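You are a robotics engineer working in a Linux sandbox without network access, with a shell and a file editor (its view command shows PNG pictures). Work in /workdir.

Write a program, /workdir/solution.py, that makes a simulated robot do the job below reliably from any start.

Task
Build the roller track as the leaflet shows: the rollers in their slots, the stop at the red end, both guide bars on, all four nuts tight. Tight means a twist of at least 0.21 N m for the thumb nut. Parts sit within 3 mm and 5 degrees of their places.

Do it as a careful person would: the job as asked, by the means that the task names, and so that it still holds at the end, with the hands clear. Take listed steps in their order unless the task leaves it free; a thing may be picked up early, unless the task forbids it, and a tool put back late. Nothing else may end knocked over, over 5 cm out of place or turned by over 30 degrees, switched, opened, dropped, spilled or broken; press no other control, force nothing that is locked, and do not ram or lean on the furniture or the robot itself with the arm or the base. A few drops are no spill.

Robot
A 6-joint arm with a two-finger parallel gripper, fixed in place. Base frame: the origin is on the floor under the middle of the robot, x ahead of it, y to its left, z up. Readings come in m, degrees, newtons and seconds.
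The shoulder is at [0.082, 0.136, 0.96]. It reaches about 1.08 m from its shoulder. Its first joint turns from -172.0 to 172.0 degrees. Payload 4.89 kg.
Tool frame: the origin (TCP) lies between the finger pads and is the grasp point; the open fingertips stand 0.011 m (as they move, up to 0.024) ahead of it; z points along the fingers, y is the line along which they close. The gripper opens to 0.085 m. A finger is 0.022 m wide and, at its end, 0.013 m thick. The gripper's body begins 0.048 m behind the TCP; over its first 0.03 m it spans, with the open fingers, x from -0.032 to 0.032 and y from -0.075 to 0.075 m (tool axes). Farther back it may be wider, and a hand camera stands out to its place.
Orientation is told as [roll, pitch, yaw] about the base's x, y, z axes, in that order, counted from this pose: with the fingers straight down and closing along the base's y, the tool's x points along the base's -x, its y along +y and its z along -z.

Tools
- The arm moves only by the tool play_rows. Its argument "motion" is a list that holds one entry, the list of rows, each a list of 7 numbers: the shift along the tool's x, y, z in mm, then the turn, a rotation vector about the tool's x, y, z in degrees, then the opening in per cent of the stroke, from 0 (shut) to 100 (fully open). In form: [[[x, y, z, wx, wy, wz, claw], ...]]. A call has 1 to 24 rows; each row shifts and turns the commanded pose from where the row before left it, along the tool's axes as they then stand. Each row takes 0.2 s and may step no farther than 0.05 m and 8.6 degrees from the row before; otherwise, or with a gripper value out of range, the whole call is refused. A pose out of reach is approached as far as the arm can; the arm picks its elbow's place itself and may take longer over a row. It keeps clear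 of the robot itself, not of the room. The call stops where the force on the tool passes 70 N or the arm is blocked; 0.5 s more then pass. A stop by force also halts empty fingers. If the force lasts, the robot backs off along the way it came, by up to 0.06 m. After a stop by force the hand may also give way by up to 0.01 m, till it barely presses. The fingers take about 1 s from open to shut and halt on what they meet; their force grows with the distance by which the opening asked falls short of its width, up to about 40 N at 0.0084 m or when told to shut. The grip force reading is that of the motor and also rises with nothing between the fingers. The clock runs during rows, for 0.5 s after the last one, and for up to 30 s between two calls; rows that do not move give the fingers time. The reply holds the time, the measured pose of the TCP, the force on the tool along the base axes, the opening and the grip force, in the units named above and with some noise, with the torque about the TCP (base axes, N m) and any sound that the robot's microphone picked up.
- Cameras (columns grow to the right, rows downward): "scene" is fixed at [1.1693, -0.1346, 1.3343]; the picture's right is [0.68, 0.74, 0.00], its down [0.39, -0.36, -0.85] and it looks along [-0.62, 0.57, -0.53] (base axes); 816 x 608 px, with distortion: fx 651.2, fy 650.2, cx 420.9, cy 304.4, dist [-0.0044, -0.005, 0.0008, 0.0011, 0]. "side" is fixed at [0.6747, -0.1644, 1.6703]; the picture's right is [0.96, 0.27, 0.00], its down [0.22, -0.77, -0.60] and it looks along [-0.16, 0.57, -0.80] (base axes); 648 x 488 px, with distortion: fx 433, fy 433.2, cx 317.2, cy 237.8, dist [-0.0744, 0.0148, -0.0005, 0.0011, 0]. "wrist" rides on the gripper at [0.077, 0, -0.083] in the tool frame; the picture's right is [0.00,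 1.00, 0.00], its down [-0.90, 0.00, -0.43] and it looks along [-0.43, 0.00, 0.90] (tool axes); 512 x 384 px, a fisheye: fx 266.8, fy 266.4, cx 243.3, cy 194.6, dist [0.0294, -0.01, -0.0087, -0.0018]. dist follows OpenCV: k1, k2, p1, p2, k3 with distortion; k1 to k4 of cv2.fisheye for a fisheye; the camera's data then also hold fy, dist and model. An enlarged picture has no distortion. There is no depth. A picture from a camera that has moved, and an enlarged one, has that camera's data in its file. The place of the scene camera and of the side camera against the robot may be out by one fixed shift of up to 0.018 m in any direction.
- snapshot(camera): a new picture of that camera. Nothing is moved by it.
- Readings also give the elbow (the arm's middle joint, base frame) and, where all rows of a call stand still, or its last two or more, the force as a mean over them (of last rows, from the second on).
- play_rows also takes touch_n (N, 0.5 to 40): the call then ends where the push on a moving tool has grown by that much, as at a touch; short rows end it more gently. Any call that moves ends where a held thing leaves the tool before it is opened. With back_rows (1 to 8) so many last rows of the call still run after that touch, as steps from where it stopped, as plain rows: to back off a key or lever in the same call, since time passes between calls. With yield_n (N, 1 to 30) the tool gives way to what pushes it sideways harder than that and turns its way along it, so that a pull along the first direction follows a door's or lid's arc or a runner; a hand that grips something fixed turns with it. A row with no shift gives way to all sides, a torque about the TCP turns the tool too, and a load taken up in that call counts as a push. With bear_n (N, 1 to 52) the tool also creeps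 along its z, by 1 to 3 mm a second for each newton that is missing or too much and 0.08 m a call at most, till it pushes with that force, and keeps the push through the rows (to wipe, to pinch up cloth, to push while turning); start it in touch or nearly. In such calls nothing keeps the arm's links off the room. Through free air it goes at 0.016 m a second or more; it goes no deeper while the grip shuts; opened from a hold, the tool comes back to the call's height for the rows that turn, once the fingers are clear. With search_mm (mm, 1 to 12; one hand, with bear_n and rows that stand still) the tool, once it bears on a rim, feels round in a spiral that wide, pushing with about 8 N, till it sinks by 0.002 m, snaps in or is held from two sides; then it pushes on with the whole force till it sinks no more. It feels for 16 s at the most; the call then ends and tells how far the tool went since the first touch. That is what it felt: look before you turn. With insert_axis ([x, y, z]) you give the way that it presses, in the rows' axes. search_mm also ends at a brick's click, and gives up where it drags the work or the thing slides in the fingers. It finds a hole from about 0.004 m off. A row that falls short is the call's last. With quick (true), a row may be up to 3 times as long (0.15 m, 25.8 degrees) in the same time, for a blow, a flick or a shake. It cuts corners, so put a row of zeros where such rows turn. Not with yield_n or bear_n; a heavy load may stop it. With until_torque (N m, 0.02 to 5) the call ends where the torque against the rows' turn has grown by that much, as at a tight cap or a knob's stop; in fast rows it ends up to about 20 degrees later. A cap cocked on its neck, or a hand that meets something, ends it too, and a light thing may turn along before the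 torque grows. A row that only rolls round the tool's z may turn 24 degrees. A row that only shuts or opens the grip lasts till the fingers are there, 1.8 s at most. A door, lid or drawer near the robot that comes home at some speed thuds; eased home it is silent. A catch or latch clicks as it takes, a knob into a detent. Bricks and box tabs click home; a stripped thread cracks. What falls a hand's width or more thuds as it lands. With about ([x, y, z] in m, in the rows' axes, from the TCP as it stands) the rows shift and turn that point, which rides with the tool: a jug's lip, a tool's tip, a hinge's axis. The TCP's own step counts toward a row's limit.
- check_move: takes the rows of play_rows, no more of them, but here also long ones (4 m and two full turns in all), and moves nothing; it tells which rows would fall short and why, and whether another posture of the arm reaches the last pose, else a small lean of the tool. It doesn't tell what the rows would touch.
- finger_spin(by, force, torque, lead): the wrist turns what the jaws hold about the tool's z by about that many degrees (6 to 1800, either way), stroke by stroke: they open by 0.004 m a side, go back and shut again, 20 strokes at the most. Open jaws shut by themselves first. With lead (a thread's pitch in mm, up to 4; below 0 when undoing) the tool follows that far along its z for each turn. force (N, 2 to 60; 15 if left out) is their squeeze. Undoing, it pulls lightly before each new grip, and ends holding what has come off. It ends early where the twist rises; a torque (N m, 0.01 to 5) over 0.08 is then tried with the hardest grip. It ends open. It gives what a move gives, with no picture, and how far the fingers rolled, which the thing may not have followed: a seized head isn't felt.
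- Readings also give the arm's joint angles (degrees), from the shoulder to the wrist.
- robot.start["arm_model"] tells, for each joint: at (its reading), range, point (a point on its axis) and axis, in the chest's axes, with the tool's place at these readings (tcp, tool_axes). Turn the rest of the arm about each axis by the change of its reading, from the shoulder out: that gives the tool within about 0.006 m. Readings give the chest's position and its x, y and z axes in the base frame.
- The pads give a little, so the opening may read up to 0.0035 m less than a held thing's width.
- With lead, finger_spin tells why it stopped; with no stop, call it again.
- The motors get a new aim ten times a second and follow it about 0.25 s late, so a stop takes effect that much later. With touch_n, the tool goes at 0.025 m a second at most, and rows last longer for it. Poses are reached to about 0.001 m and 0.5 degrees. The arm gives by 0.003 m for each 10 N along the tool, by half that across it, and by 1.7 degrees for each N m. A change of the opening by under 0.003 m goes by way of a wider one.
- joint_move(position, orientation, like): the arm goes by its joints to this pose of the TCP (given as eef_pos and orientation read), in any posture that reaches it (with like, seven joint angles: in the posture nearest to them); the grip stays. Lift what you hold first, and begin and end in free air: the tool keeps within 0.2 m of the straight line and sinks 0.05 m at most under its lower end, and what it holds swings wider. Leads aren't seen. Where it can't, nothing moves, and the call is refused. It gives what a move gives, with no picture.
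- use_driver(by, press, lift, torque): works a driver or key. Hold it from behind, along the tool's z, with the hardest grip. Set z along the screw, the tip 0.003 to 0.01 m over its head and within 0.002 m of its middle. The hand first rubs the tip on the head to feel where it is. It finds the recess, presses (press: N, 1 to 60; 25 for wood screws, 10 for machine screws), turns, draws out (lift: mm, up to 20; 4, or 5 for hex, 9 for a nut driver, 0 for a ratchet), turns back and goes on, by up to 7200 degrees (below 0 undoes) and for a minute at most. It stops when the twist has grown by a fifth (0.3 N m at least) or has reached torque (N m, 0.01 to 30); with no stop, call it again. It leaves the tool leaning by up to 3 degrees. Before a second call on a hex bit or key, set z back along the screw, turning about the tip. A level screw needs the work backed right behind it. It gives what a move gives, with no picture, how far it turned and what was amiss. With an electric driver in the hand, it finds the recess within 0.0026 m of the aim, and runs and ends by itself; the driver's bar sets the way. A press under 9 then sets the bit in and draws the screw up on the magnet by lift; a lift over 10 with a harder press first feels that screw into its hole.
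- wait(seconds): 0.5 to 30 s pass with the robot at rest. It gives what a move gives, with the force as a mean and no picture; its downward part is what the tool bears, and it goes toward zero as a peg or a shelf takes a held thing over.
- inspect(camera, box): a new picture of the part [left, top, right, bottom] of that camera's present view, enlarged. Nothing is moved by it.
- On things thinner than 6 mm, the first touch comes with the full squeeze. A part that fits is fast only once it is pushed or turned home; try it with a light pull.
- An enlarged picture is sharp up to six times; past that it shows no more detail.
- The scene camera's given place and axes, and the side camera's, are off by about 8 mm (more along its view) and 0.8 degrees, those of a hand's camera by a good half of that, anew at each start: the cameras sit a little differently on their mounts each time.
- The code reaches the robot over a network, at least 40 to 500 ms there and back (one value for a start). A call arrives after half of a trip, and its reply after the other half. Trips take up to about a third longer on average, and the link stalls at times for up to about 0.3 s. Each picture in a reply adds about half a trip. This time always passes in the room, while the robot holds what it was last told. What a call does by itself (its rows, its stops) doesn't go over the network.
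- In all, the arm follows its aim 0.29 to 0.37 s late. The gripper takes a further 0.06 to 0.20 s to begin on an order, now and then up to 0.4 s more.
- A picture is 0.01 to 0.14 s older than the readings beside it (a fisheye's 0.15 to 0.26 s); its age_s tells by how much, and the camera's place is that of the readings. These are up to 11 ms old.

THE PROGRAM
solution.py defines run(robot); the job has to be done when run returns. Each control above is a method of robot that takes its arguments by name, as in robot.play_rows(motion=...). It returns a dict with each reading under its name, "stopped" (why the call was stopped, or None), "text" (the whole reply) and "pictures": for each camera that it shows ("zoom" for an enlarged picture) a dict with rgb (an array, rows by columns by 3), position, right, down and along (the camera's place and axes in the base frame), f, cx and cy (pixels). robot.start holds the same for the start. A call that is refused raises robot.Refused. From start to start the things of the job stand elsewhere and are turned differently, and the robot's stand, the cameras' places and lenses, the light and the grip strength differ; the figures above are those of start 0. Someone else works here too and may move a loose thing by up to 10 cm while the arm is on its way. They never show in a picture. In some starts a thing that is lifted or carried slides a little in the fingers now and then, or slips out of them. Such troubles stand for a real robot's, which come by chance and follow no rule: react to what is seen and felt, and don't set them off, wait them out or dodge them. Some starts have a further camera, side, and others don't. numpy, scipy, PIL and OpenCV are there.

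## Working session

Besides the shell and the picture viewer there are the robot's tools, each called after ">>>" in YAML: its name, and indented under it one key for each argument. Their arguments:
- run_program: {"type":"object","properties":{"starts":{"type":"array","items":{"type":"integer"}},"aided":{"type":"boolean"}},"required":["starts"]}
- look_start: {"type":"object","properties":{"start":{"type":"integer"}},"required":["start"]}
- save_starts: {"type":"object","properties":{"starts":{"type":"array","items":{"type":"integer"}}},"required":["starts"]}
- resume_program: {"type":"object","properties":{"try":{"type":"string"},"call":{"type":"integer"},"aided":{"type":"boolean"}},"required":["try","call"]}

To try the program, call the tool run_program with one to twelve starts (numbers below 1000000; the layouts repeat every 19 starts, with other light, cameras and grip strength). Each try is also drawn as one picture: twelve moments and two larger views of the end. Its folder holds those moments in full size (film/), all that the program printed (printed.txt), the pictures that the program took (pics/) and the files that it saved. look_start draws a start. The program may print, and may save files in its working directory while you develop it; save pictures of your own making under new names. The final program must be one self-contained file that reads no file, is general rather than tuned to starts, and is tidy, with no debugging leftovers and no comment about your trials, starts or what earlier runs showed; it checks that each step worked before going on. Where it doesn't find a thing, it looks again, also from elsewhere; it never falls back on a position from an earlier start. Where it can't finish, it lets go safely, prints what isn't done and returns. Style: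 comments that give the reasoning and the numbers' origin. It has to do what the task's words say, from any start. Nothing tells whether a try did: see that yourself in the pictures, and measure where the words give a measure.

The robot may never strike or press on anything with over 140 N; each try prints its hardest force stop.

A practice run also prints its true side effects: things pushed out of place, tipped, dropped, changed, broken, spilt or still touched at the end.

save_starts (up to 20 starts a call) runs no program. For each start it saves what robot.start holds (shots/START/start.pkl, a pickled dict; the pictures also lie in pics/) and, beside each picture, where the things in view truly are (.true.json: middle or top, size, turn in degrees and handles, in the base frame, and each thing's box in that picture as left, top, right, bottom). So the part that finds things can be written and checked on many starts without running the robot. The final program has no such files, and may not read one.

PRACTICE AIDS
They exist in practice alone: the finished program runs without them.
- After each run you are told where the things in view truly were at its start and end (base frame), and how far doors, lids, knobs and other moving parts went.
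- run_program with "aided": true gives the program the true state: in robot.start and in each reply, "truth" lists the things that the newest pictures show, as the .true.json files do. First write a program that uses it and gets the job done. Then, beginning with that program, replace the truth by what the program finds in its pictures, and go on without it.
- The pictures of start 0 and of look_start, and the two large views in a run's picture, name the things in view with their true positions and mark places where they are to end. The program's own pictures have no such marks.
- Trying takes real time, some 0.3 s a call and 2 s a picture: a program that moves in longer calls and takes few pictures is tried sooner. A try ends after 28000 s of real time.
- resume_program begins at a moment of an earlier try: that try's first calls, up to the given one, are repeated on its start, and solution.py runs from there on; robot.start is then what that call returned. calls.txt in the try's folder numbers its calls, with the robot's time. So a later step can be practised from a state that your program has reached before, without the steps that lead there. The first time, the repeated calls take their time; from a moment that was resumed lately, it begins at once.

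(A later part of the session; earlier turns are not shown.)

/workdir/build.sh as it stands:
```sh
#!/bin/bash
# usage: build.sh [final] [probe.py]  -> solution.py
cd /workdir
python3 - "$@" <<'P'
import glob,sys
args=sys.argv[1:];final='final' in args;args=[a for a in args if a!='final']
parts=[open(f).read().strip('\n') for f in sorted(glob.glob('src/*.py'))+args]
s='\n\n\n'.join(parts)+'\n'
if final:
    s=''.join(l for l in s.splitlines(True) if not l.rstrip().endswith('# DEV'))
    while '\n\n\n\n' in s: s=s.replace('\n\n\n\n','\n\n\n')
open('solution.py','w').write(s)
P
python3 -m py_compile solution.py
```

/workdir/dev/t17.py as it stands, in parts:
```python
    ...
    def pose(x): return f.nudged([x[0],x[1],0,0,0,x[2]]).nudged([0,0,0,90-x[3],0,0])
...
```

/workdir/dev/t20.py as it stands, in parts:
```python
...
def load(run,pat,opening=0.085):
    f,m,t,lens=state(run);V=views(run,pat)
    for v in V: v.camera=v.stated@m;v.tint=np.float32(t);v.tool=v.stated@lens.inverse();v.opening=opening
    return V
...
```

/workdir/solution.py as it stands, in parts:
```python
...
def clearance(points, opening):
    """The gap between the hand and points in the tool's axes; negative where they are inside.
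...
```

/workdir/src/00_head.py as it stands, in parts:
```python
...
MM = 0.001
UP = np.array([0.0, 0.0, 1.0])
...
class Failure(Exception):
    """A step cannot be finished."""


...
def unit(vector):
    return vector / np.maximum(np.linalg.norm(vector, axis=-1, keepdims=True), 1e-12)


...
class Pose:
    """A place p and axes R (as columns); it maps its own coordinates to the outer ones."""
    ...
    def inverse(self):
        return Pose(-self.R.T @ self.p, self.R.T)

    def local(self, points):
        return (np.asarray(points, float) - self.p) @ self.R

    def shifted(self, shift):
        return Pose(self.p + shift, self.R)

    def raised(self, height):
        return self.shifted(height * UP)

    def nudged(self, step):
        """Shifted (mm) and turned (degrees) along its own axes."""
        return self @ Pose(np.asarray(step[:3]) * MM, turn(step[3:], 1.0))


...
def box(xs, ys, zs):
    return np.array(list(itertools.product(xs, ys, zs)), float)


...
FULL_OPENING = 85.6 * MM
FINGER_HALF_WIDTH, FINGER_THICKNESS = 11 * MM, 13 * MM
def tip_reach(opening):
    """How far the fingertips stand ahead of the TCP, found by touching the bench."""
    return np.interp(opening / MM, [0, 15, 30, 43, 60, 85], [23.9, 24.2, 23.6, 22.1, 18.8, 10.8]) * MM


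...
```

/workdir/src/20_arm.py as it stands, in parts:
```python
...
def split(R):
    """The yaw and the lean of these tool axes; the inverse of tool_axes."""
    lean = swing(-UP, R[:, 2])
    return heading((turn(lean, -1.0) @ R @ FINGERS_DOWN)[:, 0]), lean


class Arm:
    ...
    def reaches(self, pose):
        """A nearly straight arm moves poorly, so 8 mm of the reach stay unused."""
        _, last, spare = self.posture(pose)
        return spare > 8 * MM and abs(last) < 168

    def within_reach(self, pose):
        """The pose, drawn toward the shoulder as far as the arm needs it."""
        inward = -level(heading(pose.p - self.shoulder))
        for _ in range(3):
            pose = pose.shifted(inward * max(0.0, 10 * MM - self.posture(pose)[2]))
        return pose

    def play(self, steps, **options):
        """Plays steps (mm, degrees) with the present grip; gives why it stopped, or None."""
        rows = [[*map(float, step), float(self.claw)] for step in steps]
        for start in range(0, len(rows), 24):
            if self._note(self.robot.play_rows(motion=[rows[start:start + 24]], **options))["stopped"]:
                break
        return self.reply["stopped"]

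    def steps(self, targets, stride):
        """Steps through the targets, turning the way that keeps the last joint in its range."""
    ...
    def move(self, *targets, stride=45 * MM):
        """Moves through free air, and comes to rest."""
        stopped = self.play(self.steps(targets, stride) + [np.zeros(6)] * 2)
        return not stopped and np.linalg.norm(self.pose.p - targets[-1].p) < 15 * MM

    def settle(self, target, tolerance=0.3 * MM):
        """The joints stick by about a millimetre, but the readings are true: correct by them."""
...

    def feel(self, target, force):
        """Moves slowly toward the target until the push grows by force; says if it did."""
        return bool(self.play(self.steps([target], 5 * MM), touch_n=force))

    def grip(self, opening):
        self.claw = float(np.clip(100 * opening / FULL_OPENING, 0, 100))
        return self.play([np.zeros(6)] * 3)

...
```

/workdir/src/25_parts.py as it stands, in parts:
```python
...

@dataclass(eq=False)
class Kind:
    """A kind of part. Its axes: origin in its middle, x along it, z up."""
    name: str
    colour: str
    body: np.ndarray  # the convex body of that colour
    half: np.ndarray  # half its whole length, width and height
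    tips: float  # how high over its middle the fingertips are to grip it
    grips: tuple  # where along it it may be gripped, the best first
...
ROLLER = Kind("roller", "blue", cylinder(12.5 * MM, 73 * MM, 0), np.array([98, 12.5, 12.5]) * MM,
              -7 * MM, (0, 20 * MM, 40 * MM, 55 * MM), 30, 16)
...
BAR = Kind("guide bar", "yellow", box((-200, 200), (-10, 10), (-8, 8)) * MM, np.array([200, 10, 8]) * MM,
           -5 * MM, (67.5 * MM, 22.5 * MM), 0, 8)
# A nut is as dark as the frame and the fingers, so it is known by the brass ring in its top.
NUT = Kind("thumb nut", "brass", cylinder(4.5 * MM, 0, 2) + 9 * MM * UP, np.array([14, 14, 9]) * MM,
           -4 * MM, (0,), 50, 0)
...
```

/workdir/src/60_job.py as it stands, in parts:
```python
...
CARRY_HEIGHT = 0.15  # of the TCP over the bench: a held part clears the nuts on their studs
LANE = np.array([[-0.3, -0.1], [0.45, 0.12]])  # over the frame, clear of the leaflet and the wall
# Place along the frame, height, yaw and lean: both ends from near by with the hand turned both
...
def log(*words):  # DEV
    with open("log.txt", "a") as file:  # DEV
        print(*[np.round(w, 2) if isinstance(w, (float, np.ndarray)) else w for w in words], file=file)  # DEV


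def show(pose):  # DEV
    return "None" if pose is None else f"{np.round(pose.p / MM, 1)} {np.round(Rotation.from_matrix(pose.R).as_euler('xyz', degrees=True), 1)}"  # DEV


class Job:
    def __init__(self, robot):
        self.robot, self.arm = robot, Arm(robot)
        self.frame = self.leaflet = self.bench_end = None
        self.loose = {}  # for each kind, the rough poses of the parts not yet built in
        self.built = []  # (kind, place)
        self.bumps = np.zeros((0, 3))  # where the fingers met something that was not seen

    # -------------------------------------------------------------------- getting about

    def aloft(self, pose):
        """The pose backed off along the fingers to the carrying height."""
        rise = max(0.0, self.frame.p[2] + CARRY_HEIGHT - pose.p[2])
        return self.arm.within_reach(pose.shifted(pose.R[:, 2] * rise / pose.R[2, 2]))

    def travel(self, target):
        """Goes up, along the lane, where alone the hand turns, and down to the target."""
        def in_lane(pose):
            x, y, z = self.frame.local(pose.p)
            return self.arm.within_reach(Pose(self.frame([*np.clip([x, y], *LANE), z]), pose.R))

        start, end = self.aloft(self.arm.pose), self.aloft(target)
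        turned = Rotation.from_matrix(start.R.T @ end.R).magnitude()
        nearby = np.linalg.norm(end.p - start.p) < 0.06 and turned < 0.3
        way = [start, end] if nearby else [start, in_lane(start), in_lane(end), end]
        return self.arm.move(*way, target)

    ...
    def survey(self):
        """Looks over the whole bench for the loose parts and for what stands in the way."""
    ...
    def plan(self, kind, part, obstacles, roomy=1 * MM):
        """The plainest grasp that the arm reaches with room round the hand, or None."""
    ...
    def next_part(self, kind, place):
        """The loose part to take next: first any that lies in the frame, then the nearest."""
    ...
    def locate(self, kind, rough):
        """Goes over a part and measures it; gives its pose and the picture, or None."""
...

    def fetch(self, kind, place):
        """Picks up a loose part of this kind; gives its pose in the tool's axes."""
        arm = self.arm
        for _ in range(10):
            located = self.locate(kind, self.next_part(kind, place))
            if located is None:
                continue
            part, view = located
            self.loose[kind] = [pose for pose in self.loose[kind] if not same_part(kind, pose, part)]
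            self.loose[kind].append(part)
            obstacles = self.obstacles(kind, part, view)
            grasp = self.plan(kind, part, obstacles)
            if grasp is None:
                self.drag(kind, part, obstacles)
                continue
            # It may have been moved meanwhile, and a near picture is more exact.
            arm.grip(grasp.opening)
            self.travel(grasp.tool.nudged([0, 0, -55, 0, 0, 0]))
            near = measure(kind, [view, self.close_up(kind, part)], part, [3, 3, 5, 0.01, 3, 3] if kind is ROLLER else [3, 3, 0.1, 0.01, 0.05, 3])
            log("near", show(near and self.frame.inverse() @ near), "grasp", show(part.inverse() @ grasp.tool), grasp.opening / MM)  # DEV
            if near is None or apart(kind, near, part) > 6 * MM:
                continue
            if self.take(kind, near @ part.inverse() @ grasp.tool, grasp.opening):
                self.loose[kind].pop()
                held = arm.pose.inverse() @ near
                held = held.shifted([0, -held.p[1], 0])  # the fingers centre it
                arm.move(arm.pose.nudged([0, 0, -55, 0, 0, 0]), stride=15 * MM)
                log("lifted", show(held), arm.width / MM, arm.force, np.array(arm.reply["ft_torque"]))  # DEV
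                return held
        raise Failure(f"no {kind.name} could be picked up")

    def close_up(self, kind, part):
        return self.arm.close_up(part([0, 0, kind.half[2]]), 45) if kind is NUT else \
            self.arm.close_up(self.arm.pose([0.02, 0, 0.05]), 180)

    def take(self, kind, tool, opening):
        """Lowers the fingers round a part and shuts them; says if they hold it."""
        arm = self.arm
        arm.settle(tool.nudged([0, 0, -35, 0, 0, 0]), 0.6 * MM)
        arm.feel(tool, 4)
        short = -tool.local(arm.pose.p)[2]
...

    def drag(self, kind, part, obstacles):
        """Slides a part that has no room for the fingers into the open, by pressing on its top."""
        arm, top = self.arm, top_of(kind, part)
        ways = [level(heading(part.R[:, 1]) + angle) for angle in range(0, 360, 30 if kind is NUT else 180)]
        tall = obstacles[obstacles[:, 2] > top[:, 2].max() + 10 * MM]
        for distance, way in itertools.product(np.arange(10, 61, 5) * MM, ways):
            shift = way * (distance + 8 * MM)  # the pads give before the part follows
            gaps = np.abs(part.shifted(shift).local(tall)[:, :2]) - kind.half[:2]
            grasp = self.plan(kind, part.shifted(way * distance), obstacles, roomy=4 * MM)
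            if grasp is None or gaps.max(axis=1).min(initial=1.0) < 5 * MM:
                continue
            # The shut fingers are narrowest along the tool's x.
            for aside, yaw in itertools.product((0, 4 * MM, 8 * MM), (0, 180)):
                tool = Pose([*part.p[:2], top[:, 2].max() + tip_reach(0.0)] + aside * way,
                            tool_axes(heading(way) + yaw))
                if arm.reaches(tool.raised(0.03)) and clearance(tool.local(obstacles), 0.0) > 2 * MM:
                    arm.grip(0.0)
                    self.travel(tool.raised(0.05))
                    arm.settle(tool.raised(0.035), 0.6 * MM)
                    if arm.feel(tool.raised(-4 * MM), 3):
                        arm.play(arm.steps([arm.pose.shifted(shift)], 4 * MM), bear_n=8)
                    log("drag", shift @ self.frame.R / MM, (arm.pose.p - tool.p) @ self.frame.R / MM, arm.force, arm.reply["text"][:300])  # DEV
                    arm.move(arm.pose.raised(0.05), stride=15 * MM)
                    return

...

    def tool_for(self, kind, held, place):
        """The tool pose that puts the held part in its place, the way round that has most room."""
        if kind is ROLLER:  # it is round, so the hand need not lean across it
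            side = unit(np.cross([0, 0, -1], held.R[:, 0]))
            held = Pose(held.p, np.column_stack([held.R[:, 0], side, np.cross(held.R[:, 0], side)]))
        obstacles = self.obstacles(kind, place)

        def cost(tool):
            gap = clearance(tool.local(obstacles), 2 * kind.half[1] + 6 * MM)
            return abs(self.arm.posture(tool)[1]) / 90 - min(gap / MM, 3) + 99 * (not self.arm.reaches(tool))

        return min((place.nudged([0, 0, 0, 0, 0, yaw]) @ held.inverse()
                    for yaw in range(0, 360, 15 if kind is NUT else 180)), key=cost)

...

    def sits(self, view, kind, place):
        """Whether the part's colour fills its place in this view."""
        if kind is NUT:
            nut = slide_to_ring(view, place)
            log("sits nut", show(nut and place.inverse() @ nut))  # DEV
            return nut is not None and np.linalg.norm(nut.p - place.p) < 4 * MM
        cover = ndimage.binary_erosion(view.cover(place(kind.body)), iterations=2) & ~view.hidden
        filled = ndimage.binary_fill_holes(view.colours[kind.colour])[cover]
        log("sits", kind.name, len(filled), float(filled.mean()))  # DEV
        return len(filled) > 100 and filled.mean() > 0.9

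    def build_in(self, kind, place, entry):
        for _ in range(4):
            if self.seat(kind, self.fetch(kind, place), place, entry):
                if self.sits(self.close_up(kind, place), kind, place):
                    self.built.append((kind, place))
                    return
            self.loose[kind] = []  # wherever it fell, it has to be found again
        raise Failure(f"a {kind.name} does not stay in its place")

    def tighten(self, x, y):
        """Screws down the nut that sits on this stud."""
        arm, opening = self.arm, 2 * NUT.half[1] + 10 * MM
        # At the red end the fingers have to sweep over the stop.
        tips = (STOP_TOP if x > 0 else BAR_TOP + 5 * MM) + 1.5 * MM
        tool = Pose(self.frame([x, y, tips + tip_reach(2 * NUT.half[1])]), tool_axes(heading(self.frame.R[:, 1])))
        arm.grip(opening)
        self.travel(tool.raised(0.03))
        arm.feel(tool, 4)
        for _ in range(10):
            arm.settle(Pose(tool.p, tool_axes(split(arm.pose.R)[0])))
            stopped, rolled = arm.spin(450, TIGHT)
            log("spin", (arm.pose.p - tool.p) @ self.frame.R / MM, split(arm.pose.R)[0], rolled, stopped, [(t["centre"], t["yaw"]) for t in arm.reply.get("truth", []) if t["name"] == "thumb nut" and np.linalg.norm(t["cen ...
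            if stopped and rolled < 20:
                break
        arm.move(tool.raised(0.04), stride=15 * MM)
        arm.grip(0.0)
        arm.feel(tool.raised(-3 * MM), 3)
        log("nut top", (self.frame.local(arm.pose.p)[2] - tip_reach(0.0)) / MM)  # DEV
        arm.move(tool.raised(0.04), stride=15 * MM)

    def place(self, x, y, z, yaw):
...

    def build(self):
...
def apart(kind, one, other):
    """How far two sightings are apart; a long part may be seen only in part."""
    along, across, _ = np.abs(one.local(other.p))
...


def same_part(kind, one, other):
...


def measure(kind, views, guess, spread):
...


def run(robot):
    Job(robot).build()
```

```bash
cd /workdir
cp solution.py dev/sol_018.py; python3 - <<'E'
s=open('src/00_head.py').read()
s=s.replace('''    """A step cannot be finished."""
''','''    """The job cannot be finished."""


class Mishap(Exception):
    """A step went wrong, and may be begun again."""
''')
open('src/00_head.py','w').write(s)

s=open('src/20_arm.py').read()
s=s.replace('''        stopped = self.play(self.steps(targets, stride) + [np.zeros(6)] * 2)
        return not stopped and np.linalg.norm(self.pose.p - targets[-1].p) < 15 * MM
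''','''        stopped = self.play(self.steps(targets, stride) + [np.zeros(6)] * 2)
        if stopped or np.linalg.norm(self.pose.p - targets[-1].p) > 15 * MM:
            raise Mishap(stopped or "a move fell short")
''')
s=s.replace('''    def feel(self''','''    def back_off(self, distance):
        self.move(self.within_reach(self.pose.nudged([0, 0, -distance / MM, 0, 0, 0])), stride=15 * MM)

    def feel(self''')
open('src/20_arm.py','w').write(s)

s=open('src/25_parts.py').read()
s=s.replace("(67.5 * MM, 22.5 * MM)","(67.5 * MM, 112.5 * MM)")
open('src/25_parts.py','w').write(s)

s=open('src/60_job.py').read()
s=s.replace("LANE = np.array([[-0.3, -0.1], [0.45, 0.12]])","LANE = np.array([[-0.3, -0.1], [0.45, 0.09]])")
s=s.replace("        return self.arm.move(*way, target)","        self.arm.move(*way, target)")
s=s.replace('''        self.bumps = np.zeros((0, 3))  # where the fingers met something that was not seen
''','''        self.bumps = np.zeros((0, 3))  # where the fingers met something that was not seen
        self.load = None  # what is in the hand
''')
s=s.replace('''class Job:''','''@dataclass
class Load:
    kind: Kind
    held: Pose  # its pose in the tool's axes
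    origin: Pose  # where it lay


class Job:''')
a=s.index('    def fetch(');b=s.index('    def drag(')
s=s[:a]+'''    def fetch(self, kind, place):
        """Picks up a loose part of this kind."""
        arm = self.arm
        for _ in range(10):
            located = self.locate(kind, self.next_part(kind, place))
            if located is None:
                continue
            part, view = located
            self.loose[kind] = [pose for pose in self.loose[kind] if not same_part(kind, pose, part)]
            self.loose[kind].append(part)
            obstacles = self.obstacles(kind, part, view)
            grasp = self.plan(kind, part, obstacles)
            if grasp is None:
                self.drag(kind, part, obstacles)
                continue
            # It may have been moved meanwhile, and a near picture is more exact.
            arm.grip(grasp.opening)
            self.travel(grasp.tool.nudged([0, 0, -55, 0, 0, 0]))
            near = measure(kind, [view, self.close_up(kind, part)], part, [3, 3, 5, 0.01, 3, 3] if kind is ROLLER else [3, 3, 0.1, 0.01, 0.05, 3])
            log("near", show(near and self.frame.inverse() @ near), "grasp", show(part.inverse() @ grasp.tool), grasp.opening / MM)  # DEV
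            if near is None or apart(kind, near, part) > 6 * MM:
                continue
            if self.take(kind, near @ part.inverse() @ grasp.tool, grasp.opening):
                self.loose[kind].pop()
                held = arm.pose.inverse() @ near
                self.load = Load(kind, held.shifted([0, -held.p[1], 0]), near)  # the fingers centre it
                arm.back_off(55 * MM)
                log("lifted", show(self.load.held), arm.width / MM, arm.force, np.array(arm.reply["ft_torque"]))  # DEV
                return
        raise Failure(f"no {kind.name} could be picked up")

    def close_up(self, kind, part):
        return self.arm.close_up(part([0, 0, kind.half[2]]), 45) if kind is NUT else \\
            self.arm.close_up(self.arm.pose([0.02, 0, 0.05]), 180)

    def take(self, kind, tool, opening):
        """Lowers the fingers round a part and shuts them; says if they hold it."""
        arm = self.arm
        arm.settle(tool.nudged([0, 0, -35, 0, 0, 0]), 0.6 * MM)
        touched = arm.feel(tool, 4)
        short = -tool.local(arm.pose.p)[2]
        log("take: miss", tool.local(arm.pose.p) / MM, arm.force, arm.reply["stopped"] and "touched")  # DEV
        if short > 3.5 * MM:
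            sides = box((-5 * MM, 5 * MM), (-1, 1), (tip_reach(opening),))
            sides[:, 1] *= (opening + FINGER_THICKNESS) / 2
            self.bumps = np.vstack([self.bumps, arm.pose(sides)])
        else:
            arm.settle(tool.nudged([0, 0, -max(0.0, short / MM + 0.5) * touched, 0, 0, 0]), 0.6 * MM)
            arm.grip(0.0)
            if self.holds(kind):
                return True
            log("empty", arm.width / MM)  # DEV
            arm.grip(opening)
        arm.move(tool.nudged([0, 0, -55, 0, 0, 0]), stride=15 * MM)
        return False

    def holds(self, kind):
        """The pads give, so the opening reads up to 3.5 mm less than the part is wide."""
        return -5.5 * MM < self.arm.width - 2 * kind.half[1] < 2 * MM

    def release(self):
        self.arm.grip(2 * self.load.kind.half[1] + 6 * MM)
        self.load = None
        self.arm.back_off(60 * MM)

    def put_back(self):
        """Lays the held part down where it lay."""
        tool = self.load.origin @ self.load.held.inverse()
        self.travel(self.arm.within_reach(tool.nudged([0, 0, -50, 0, 0, 0])))
        self.arm.feel(tool.nudged([0, 0, 12, 0, 0, 0]), 3)
        self.release()

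'''+s[b:]
a=s.index('    def tool_for(');b=s.index('    def sits(')
s=s[:a]+'''    def tool_for(self, place):
        """The tool pose that puts the held part in its place, the way round that has most room."""
        kind, held = self.load.kind, self.load.held
        if kind is ROLLER:  # it is round, so the hand need not lean across it
            side = unit(np.cross([0, 0, -1], held.R[:, 0]))
            held = Pose(held.p, np.column_stack([held.R[:, 0], side, np.cross(held.R[:, 0], side)]))
        obstacles = self.obstacles(kind, place)

        def cost(tool):
            gap = clearance(tool.local(obstacles), 2 * kind.half[1] + 6 * MM)
            turned = Rotation.from_matrix(self.arm.pose.R.T @ tool.R).magnitude()
            return turned * kind.half[0] / 0.05 - min(gap / MM, 3) + 99 * (not self.arm.reaches(tool))

        return min((place.nudged([0, 0, 0, 0, 0, yaw]) @ held.inverse()
                    for yaw in range(0, 360, 15 if kind is NUT else 180)), key=cost)

    def measure_load(self):
        """Measures the held part anew, since it may have slid."""
        kind, held = self.load.kind, self.load.held
        if not self.holds(kind):
            raise Mishap("the part has left the fingers")
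        view = self.close_up(kind, self.arm.pose @ held)
        part = measure(kind, [view], view.tool @ held, [4, 0.5, 2, 0.01 if kind is ROLLER else 0.5, 6, 0.5])
        log("in hand", show(part and view.tool.inverse() @ part), self.arm.width / MM)  # DEV
        if part is not None:
            self.load.held = view.tool.inverse() @ part

    def seat(self, place, entry):
        """Lowers the held part into its place, from entry above it, and lets go."""
        arm, kind = self.arm, self.load.kind
        for miss in ((0, 0), (0, 0), (1.2, 0), (-1.2, 0)):
            # It is measured where nothing of its own colour lies behind it.
            aside = -unit(place.p - self.frame.p) * [1, 1, 0] * (0.0 if kind in (ROLLER, NUT) else 0.06)
            self.travel(self.tool_for(place).shifted(aside + 0.06 * UP))
            self.measure_load()
            tool = self.tool_for(place.nudged([*miss, 0, 0, 0, 0]))
            arm.move(tool.raised(0.06), tool.raised(entry), stride=15 * MM)
            arm.settle(tool.raised(entry))
            log("entry", (arm.pose.p - tool.p) @ self.frame.R / MM)  # DEV
            arm.feel(tool.raised(-3 * MM), 5)
            log("seat", (arm.pose.p - tool.p) @ self.frame.R / MM, arm.force, np.array(arm.reply["ft_torque"]), arm.reply["stopped"] and "touched")  # DEV
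            if arm.pose.p[2] - tool.p[2] < 4 * MM:
                return self.release()
            arm.move(arm.pose.raised(entry), stride=15 * MM)
        raise Mishap("the part does not go into its place")

'''+s[b:]
a=s.index('    def build_in(');b=s.index('    def tighten(')
s=s[:a]+'''    def recover(self):
        """Empties the hand, and raises it."""
        self.arm.grip(self.arm.claw / 100 * FULL_OPENING)
        if self.load is not None and self.arm.width > 5 * MM:
            self.put_back()
        self.load = None
        self.arm.move(self.aloft(self.arm.pose), stride=15 * MM)

    def build_in(self, kind, place, entry):
        for attempt in range(5):
            try:
                if attempt:
                    self.recover()
                    self.survey()  # wherever the part is now, it has to be found again
                self.fetch(kind, place)
                self.seat(place, entry)
                if self.sits(self.close_up(kind, place), kind, place):
                    return self.built.append((kind, place))
            except Mishap as mishap:
                log("MISHAP", mishap, show(self.frame.inverse() @ self.arm.pose), self.arm.width / MM, self.arm.reply["time_s"])  # DEV
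                print(f"{kind.name}: {mishap}")
        raise Failure(f"a {kind.name} could not be built in")

'''+s[b:]
s=s.replace('''    Job(robot).build()''','''    job = Job(robot)
    try:
        job.build()
    except (Failure, Mishap, robot.Refused) as reason:
        print(f"Not finished: {reason}")
        log("FAILED", reason)  # DEV
        job.recover()''')
open('src/60_job.py','w').write(s)
E
cat > dev/p_notight.py <<'E'
Job.tighten = lambda *a: None
E
cat > dev/lg.sh <<'E'
#!/bin/bash
# digest of the logs: only what is unusual
for d in "$@"; do echo "== $d"; python3 - $d <<'P'
import sys,re
L=open(sys.argv[1]+'/log.txt').read().split('\n');n=0;out=[]
def nums(s): return [float(x) for x in re.findall(r'-?\d+\.?\d*(?:e[-+]\d+)?',s)]
lift=None
for l in L:
    w=l.split(' ')[0]
    if w=='sits':
        n+=1
        if 'None' in l or ('nut' not in l and nums(l)[-1]<.96): out.append(f'#{n} '+l)
    elif w=='lifted': lift=nums(l)
    elif w=='in':
        v=nums(l)
        if 'None' in l or abs(v[0]-lift[0])>2 or abs(v[2]-lift[2])>2.5 or abs(v[4]-lift[4])>2.5: out.append(f'#{n+1} '+l+' was '+str(lift[:5]))
    elif w=='seat':
        if abs(nums(l)[2])>2: out.append(f'#{n+1} seat '+str(nums(l)[:3]))
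    elif w=='take:':
        if 'touched' in l: out.append(f'#{n+1} take '+str(nums(l)[:3]))
    elif w in('locate','near'):
        if 'None' in l: out.append(f'#{n+1} '+l)
    elif w=='nut':
        if abs(nums(l)[0]-79)>.4: out.append(l)
    elif w in('frame','survey','drag','MISHAP','FAILED','empty') or w.isupper(): out.append(f'#{n+1} '+l)
print('\n'.join(re.sub(r' +',' ',o)[:170] for o in out[:45]))
P
done
E
chmod +x dev/lg.sh; ./build.sh dev/p_notight.py
```

```text
(no output)
```

>>> run_program:
  starts: [0,1,2,3]
  aided: true

```text
start 0: the program ran to its end; ended at 1134 s after 558 calls; force stops 0; side effects: none; picture: runs/019_start0/film.png
truly, at the start (base frame, m): track roller middle [0.156, 0.828, 0.756], turned -33.0 degrees; track roller middle [0.198, 0.745, 0.766], turned -58.0 degrees; track roller middle [0.227, 0.697, 0.766], turned -58.0 degrees; track roller middle [0.257, 0.649, 0.766], turned -58.0 degrees; track roller middle [0.62, 0.251, 0.766], turned -44.0 degrees; track roller middle [0.661, 0.213, 0.766], turned -44.0 degrees; track roller middle [0.701, 0.174, 0.766], turned -44.0 degrees; track roller middle [0.851, 0.16, 0.752], turned -45.0 degrees; end stop middle [0.392, 0.952, 0.761], turned -160.0 degrees; guide bar middle [0.56, 0.616, 0.748], turned -46.0 degrees; guide bar middle [0.576, 0.534, 0.748], turned -46.0 degrees; thumb nut middle [0.789, 0.366, 0.749], turned -119.0 degrees; thumb nut middle [0.805, 0.295, 0.749], turned -49.0 degrees; thumb nut middle [0.785, 0.46, 0.749], turned 136.0 degrees; thumb nut middle [0.94, 0.514, 0.749], turned -5.0 degrees; roller holder middle [0.681, 0.193, 0.755], turned -44.0 degrees
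truly, at the end (base frame, m): track roller middle [0.551, 0.346, 0.776], turned -45.0 degrees; track roller middle [0.392, 0.506, 0.776], turned -45.0 degrees; track roller middle [0.36, 0.538, 0.776], turned -45.0 degrees; track roller middle [0.328, 0.569, 0.776], turned -45.0 degrees; track roller middle [0.424, 0.474, 0.776], turned -45.0 degrees; track roller middle [0.455, 0.441, 0.776], turned -45.0 degrees; track roller middle [0.487, 0.41, 0.776], turned -45.0 degrees; track roller middle [0.519, 0.379, 0.776], turned -45.0 degrees; end stop middle [0.582, 0.314, 0.793], turned 135.0 degrees; guide bar middle [0.391, 0.379, 0.793], turned -45.0 degrees; guide bar middle [0.52, 0.506, 0.793], turned -45.0 degrees; thumb nut middle [0.28, 0.489, 0.816], turned -121.0 degrees; thumb nut middle [0.632, 0.395, 0.816], turned -49.0 degrees; thumb nut middle [0.503, 0.266, 0.816], turned 136.0 degrees; thumb nut middle [0.409, 0.618, 0.816], turned -19.0 degrees; leaflet middle [0.699, 0.752, 0.873], turned -51.0 degrees
guide bar: the part does not go into its place

start 1: the program ran to its end; ended at 1261 s after 610 calls; force stops 0; side effects: none; picture: runs/019_start1/film.png
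truly, at the start (base frame, m): track roller middle [0.179, 0.706, 0.756], turned -81.0 degrees; track roller middle [0.289, 0.677, 0.766], turned -42.0 degrees; track roller middle [0.33, 0.64, 0.766], turned -42.0 degrees; track roller middle [0.372, 0.602, 0.766], turned -42.0 degrees; track roller middle [0.711, 0.271, 0.766], turned -46.0 degrees; track roller middle [0.75, 0.231, 0.766], turned -46.0 degrees; track roller middle [0.79, 0.191, 0.766], turned -46.0 degrees; track roller middle [0.926, 0.143, 0.752], turned 123.0 degrees; end stop middle [0.475, 0.886, 0.761], turned 64.0 degrees; guide bar middle [0.706, 0.561, 0.748], turned -44.0 degrees; guide bar middle [0.643, 0.566, 0.748], turned -45.0 degrees; thumb nut middle [0.844, 0.369, 0.749], turned 45.0 degrees; thumb nut middle [0.878, 0.311, 0.749], turned -122.0 degrees; thumb nut middle [1.003, 0.482, 0.749], turned -88.0 degrees; thumb nut middle [0.955, 0.451, 0.749], turned 131.0 degrees; roller holder middle [0.31, 0.659, 0.755], turned -42.0 degrees
truly, at the end (base frame, m): track roller middle [0.621, 0.346, 0.776], turned -45.0 degrees; track roller middle [0.463, 0.506, 0.776], turned -45.0 degrees; track roller middle [0.43, 0.537, 0.776], turned -45.0 degrees; track roller middle [0.398, 0.569, 0.776], turned -45.0 degrees; track roller middle [0.495, 0.474, 0.776], turned -45.0 degrees; track roller middle [0.526, 0.442, 0.776], turned -45.0 degrees; track roller middle [0.557, 0.41, 0.776], turned -45.0 degrees; track roller middle [0.589, 0.378, 0.776], turned 135.0 degrees; end stop middle [0.473, 0.88, 0.748], turned -116.0 degrees; guide bar middle [0.706, 0.561, 0.748], turned -44.0 degrees; guide bar middle [0.643, 0.566, 0.748], turned -45.0 degrees; thumb nut middle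 [0.844, 0.369, 0.749], turned 45.0 degrees; thumb nut middle [0.878, 0.311, 0.749], turned -122.0 degrees; thumb nut middle [1.003, 0.482, 0.749], turned -88.0 degrees; thumb nut middle [0.955, 0.451, 0.749], turned 131.0 degrees; roller holder middle [0.31, 0.659, 0.755], turned -42.0 degrees
end stop: the part does not go into its place
end stop: the part does not go into its place
Not finished: no end stop could be picked up

start 2: the program ran to its end; ended at 955 s after 465 calls; force stops 0; side effects: none; picture: runs/019_start2/film.png
truly, at the start (base frame, m): track roller middle [0.119, 0.794, 0.752], turned 144.0 degrees; track roller middle [0.186, 0.702, 0.766], turned -49.0 degrees; track roller middle [0.223, 0.66, 0.766], turned -49.0 degrees; track roller middle [0.281, 0.577, 0.752], turned -40.0 degrees; track roller middle [0.681, 0.241, 0.766], turned -43.0 degrees; track roller middle [0.722, 0.203, 0.766], turned -43.0 degrees; track roller middle [0.763, 0.165, 0.766], turned -43.0 degrees; track roller middle [0.804, 0.127, 0.766], turned -43.0 degrees; end stop middle [0.446, 0.847, 0.761], turned -16.0 degrees; guide bar middle [0.599, 0.61, 0.748], turned 139.0 degrees; guide bar middle [0.532, 0.552, 0.748], turned -50.0 degrees; thumb nut middle [0.709, 0.372, 0.749], turned -108.0 degrees; thumb nut middle [0.848, 0.347, 0.749], turned -178.0 degrees; thumb nut middle [0.78, 0.427, 0.749], turned -30.0 degrees; thumb nut middle [0.907, 0.226, 0.749], turned -130.0 degrees; roller holder middle [0.204, 0.681, 0.755], turned -49.0 degrees
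truly, at the end (base frame, m): track roller middle [0.551, 0.345, 0.776], turned 135.0 degrees; track roller middle [0.393, 0.505, 0.776], turned -45.0 degrees; track roller middle [0.361, 0.537, 0.776], turned -45.0 degrees; track roller middle [0.329, 0.569, 0.776], turned -45.0 degrees; track roller middle [0.424, 0.473, 0.776], turned -45.0 degrees; track roller middle [0.456, 0.442, 0.776], turned -45.0 degrees; track roller middle [0.487, 0.41, 0.776], turned -45.0 degrees; track roller middle [0.519, 0.377, 0.776], turned -45.0 degrees; end stop middle [0.583, 0.315, 0.793], turned -45.0 degrees; guide bar middle [0.391, 0.378, 0.793], turned 135.0 degrees; guide bar middle [0.52, 0.506, 0.793], turned -45.0 degrees; thumb nut middle [0.632, 0.395, 0.816], turned -122.0 degrees; thumb nut middle [0.409, 0.618, 0.816], turned -178.0 degrees; thumb nut middle [0.503, 0.266, 0.816], turned -15.0 degrees; thumb nut middle [0.28, 0.489, 0.816], turned -130.0 degrees; roller holder middle [0.204, 0.681, 0.755], turned -49.0 degrees

start 3: the program ran to its end; ended at 587 s after 283 calls; force stops 0; side effects: none; picture: runs/019_start3/film.png
truly, at the start (base frame, m): track roller middle [0.18, 0.873, 0.752], turned -34.0 degrees; track roller middle [0.197, 0.75, 0.766], turned -45.0 degrees; track roller middle [0.237, 0.711, 0.766], turned -45.0 degrees; track roller middle [0.276, 0.671, 0.766], turned -45.0 degrees; track roller middle [0.693, 0.255, 0.766], turned -37.0 degrees; track roller middle [0.738, 0.222, 0.766], turned -37.0 degrees; track roller middle [0.783, 0.188, 0.766], turned -37.0 degrees; track roller middle [0.827, 0.154, 0.766], turned -37.0 degrees; end stop middle [0.417, 0.849, 0.761], turned 29.0 degrees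; guide bar middle [0.655, 0.644, 0.748], turned -41.0 degrees; guide bar middle [0.61, 0.56, 0.748], turned -45.0 degrees; thumb nut middle [0.778, 0.385, 0.749], turned -137.0 degrees; thumb nut middle [0.861, 0.328, 0.749], turned -127.0 degrees; thumb nut middle [0.705, 0.377, 0.749], turned -58.0 degrees; thumb nut middle [0.834, 0.447, 0.749], turned -6.0 degrees; roller holder middle [0.76, 0.205, 0.755], turned -37.0 degrees
truly, at the end (base frame, m): track roller middle [0.18, 0.873, 0.752], turned -34.0 degrees; track roller middle [0.427, 0.54, 0.776], turned -45.0 degrees; track roller middle [0.395, 0.572, 0.776], turned -45.0 degrees; track roller middle [0.365, 0.604, 0.776], turned -45.0 degrees; track roller middle [0.459, 0.508, 0.776], turned -45.0 degrees; track roller middle [0.491, 0.476, 0.776], turned -45.0 degrees; track roller middle [0.523, 0.445, 0.776], turned -45.0 degrees; track roller middle [0.556, 0.414, 0.776], turned -45.0 degrees; end stop middle [0.417, 0.849, 0.761], turned 29.0 degrees; guide bar middle [0.655, 0.644, 0.748], turned -41.0 degrees; guide bar middle [0.61, 0.56, 0.748], turned -45.0 degrees; thumb nut middle [0.778, 0.385, 0.749], turned -137.0 degrees; thumb nut middle [0.861, 0.328, 0.749], turned -127.0 degrees; thumb nut middle [0.705, 0.377, 0.749], turned -58.0 degrees; thumb nut middle [0.834, 0.447, 0.749], turned -6.0 degrees; roller holder middle [0.217, 0.731, 0.755], turned -45.0 degrees
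Not finished: no roller could be picked up
```

```bash
cd /workdir; dev/lg.sh runs/019_*
```

```text
== runs/019_start0
#1 frame [455.4 442.7 740. ] [ 0. 0. -45.] mount [-2.3 -4.3 10. ] [ 0.4 -0.4 0.2] 0.66
#1 survey [8, 1, 2, 4] end -0.54 [-46.8 361. 133.5] [64. 0. -6.2]
#8 sits roller 5594 0.91
#11 seat [0.23, 0.45, 14.97]
#11 seat [0.45, -0.47, 29.38]
#11 seat [-0.84, 0.4, 7.79]
#11 seat [-0.25, 0.45, 27.9]
#11 MISHAP the part does not go into its place [-113.3 93.7 137.3] [-171.5 -1.9 -179.8] 20.0 709.6
#11 survey [0, 0, 1, 4] end -0.55 [-46.4 361.2 133.5] [64. 0. -6.1]
#12 empty 0.2
#15 survey [0, 0, 0, 1] end -0.54 [-46.2 361.3 133.5] [64. 0. -6.2]
#15 seat [0.11, 0.27, 5.9]
#15 seat [0.11, 0.41, 6.1]
== runs/019_start1
#1 frame [526.3 442.2 740.1] [ 0. 0. -45.] mount [-4.1 -3.8 -1.2] [ 0.2 0. -0.1] 0.72
#1 survey [8, 1, 2, 4] end -0.54 [ 36.9 363.2 133.5] [64. 0. 8.7]
#9 in hand [-0. -3. 27.7] [ 164.8 2.7 -179.9] 15.8 was [0.3, 0.0, 21.7, 164.0, -0.0]
#9 seat [0.41, -0.29, 5.6]
#9 in hand [-0.4 -3.2 28.1] [ 165.2 4.3 -179.9] 15.8 was [0.3, 0.0, 21.7, 164.0, -0.0]
#9 seat [0.64, -0.47, 4.89]
#9 in hand [-0.1 -3.2 28.1] [ 165.6 5.7 -179.9] 15.8 was [0.3, 0.0, 21.7, 164.0, -0.0]
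#9 seat [0.67, 1.05, 4.76]
#9 in hand [ 0.1 -3.1 28.1] [ 166. 7. -179.9] 15.8 was [0.3, 0.0, 21.7, 164.0, -0.0]
#9 seat [1.02, 0.31, 4.62]
#9 MISHAP the part does not go into its place [184.5 2.9 103.1] [165.9 -6.6 -88.4] 15.8 602.9
#9 survey [0, 1, 2, 4] end -0.54 [ 36.7 363.5 133.5] [64. 0. 8.5]
#9 in hand None 16.0 was [0.4, 0.0, 21.5, -156.0, -0.5]
#9 seat [0.68, 0.39, 12.48]
#9 in hand None 16.0 was [0.4, 0.0, 21.5, -156.0, -0.5]
#9 seat [0.75, -0.67, 12.48]
#9 in hand None 16.0 was [0.4, 0.0, 21.5, -156.0, -0.5]
#9 seat [-0.03, 0.6, 12.78]
#9 in hand None 16.0 was [0.4, 0.0, 21.5, -156.0, -0.5]
#9 seat [0.68, -0.11, 12.48]
#9 MISHAP the part does not go into its place [189.3 -1. 101.4] [-156.2 0.3 90.2] 16.0 766.8
#9 survey [0, 1, 2, 4] end -0.54 [ 36.7 363.8 133.5] [64. 0. 8.6]
#9 locate end stop [-344.3 270.4 21. ] [ 0. 0. -160.9] None
#9 locate end stop [-344.3 270.7 21. ] [ 0. 0. -160.9] None
#9 locate end stop [-344.1 270.7 21. ] [ 0. 0. -160.8] None
#9 survey [0, 1, 2, 4] end -0.54 [ 37. 363.6 133.5] [64. 0. 8.5]
#9 locate end stop [-344.3 270.5 21. ] [ 0. 0. -161.] None
#9 locate end stop [-344.4 270.6 21. ] [ 0. 0. -160.9] None
#9 locate end stop [-344.5 270.4 21. ] [ 0. 0. -160.8] None
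#9 survey [0, 1, 2, 4] end -0.54 [ 37.1 363.6 133.5] [64. 0. 8.6]
#9 locate end stop [-344.3 270.7 21. ] [ 0. 0. -161.2] None
#9 locate end stop [-344.3 270.5 21. ] [ 0. 0. -160.5] None
#9 locate end stop [-344.2 270.6 21. ] [ 0. 0. -160.8] None
#9 survey [0, 1, 2, 4] end -0.54 [ 36.8 363.4 133.5] [64. 0. 8.5]
#9 locate end stop [-344.2 270.2 21. ] [ 0. 0. -160.6] None
#9 locate end stop [-344.3 270.6 21. ] [ 0. 0. -160.8] None
#9 locate end stop [-344.3 270.5 21. ] [ 0. 0. -160.7] None
#9 survey [0, 1, 2, 4] end -0.54 [ 36.8 363.5 133.5] [64. 0. 8.5]
#9 locate end stop [-344.3 270.3 21. ] [ 0. 0. -161.2] None
#9 locate end stop [-344.3 270.5 21. ] [ 0. 0. -160.3] None
#9 locate end stop [-344.3 270.3 21. ] [ 0. 0. -160.6] None
#9 survey [0, 1, 2, 4] end -0.54 [ 36.7 363.1 133.5] [64. 0. 8.6]
#9 locate end stop [-344.8 270.4 21. ] [ 0. 0. -161.2] None
#9 locate end stop [-344.2 270.4 21. ] [ 0. 0. -160.9] None
#9 locate end stop [-344.1 270.4 21. ] [ 0. 0. -161.1] None
== runs/019_start2
#1 frame [455.9 441.6 740.1] [ 0. 0. -45.] mount [ 0.8 -4.3 4.9] [ 0. -0. -0.3] 0.63
#1 survey [8, 1, 2, 4] end -0.54 [ 85.5 384.9 133.5] [64. 0. -5.2]
#8 drag [17.78 2.8 0. ] [18.12 2.2 1.39] [ 0.7 -3. 8.8] time_s: 503.8
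#11 drag [ 2.44 27.89 0. ] [ 2.8 27.5 -0.3] [-2.1 -1.5 8.7] time_s: 688.8
#11 in hand [-67.2 0. 20.2] [-179.7 -2.2 179.9] 20.0 was [-67.3, 0.0, 17.6, -179.7, -0.1]
== runs/019_start3
#1 frame [492.3 476.8 740.1] [ 0. 0. -45.] mount [ 1.2 -2.7 -2.6] [ 0.1 -0.5 0.1] 0.58
#1 survey [8, 1, 2, 4] end -0.55 [106.1 363.6 133.5] [64. 0. -7.2]
#3 seat [-0.54, 0.06, 2.07]
#4 seat [-0.37, 0.29, 4.96]
#8 FAILED no roller could be picked up
```

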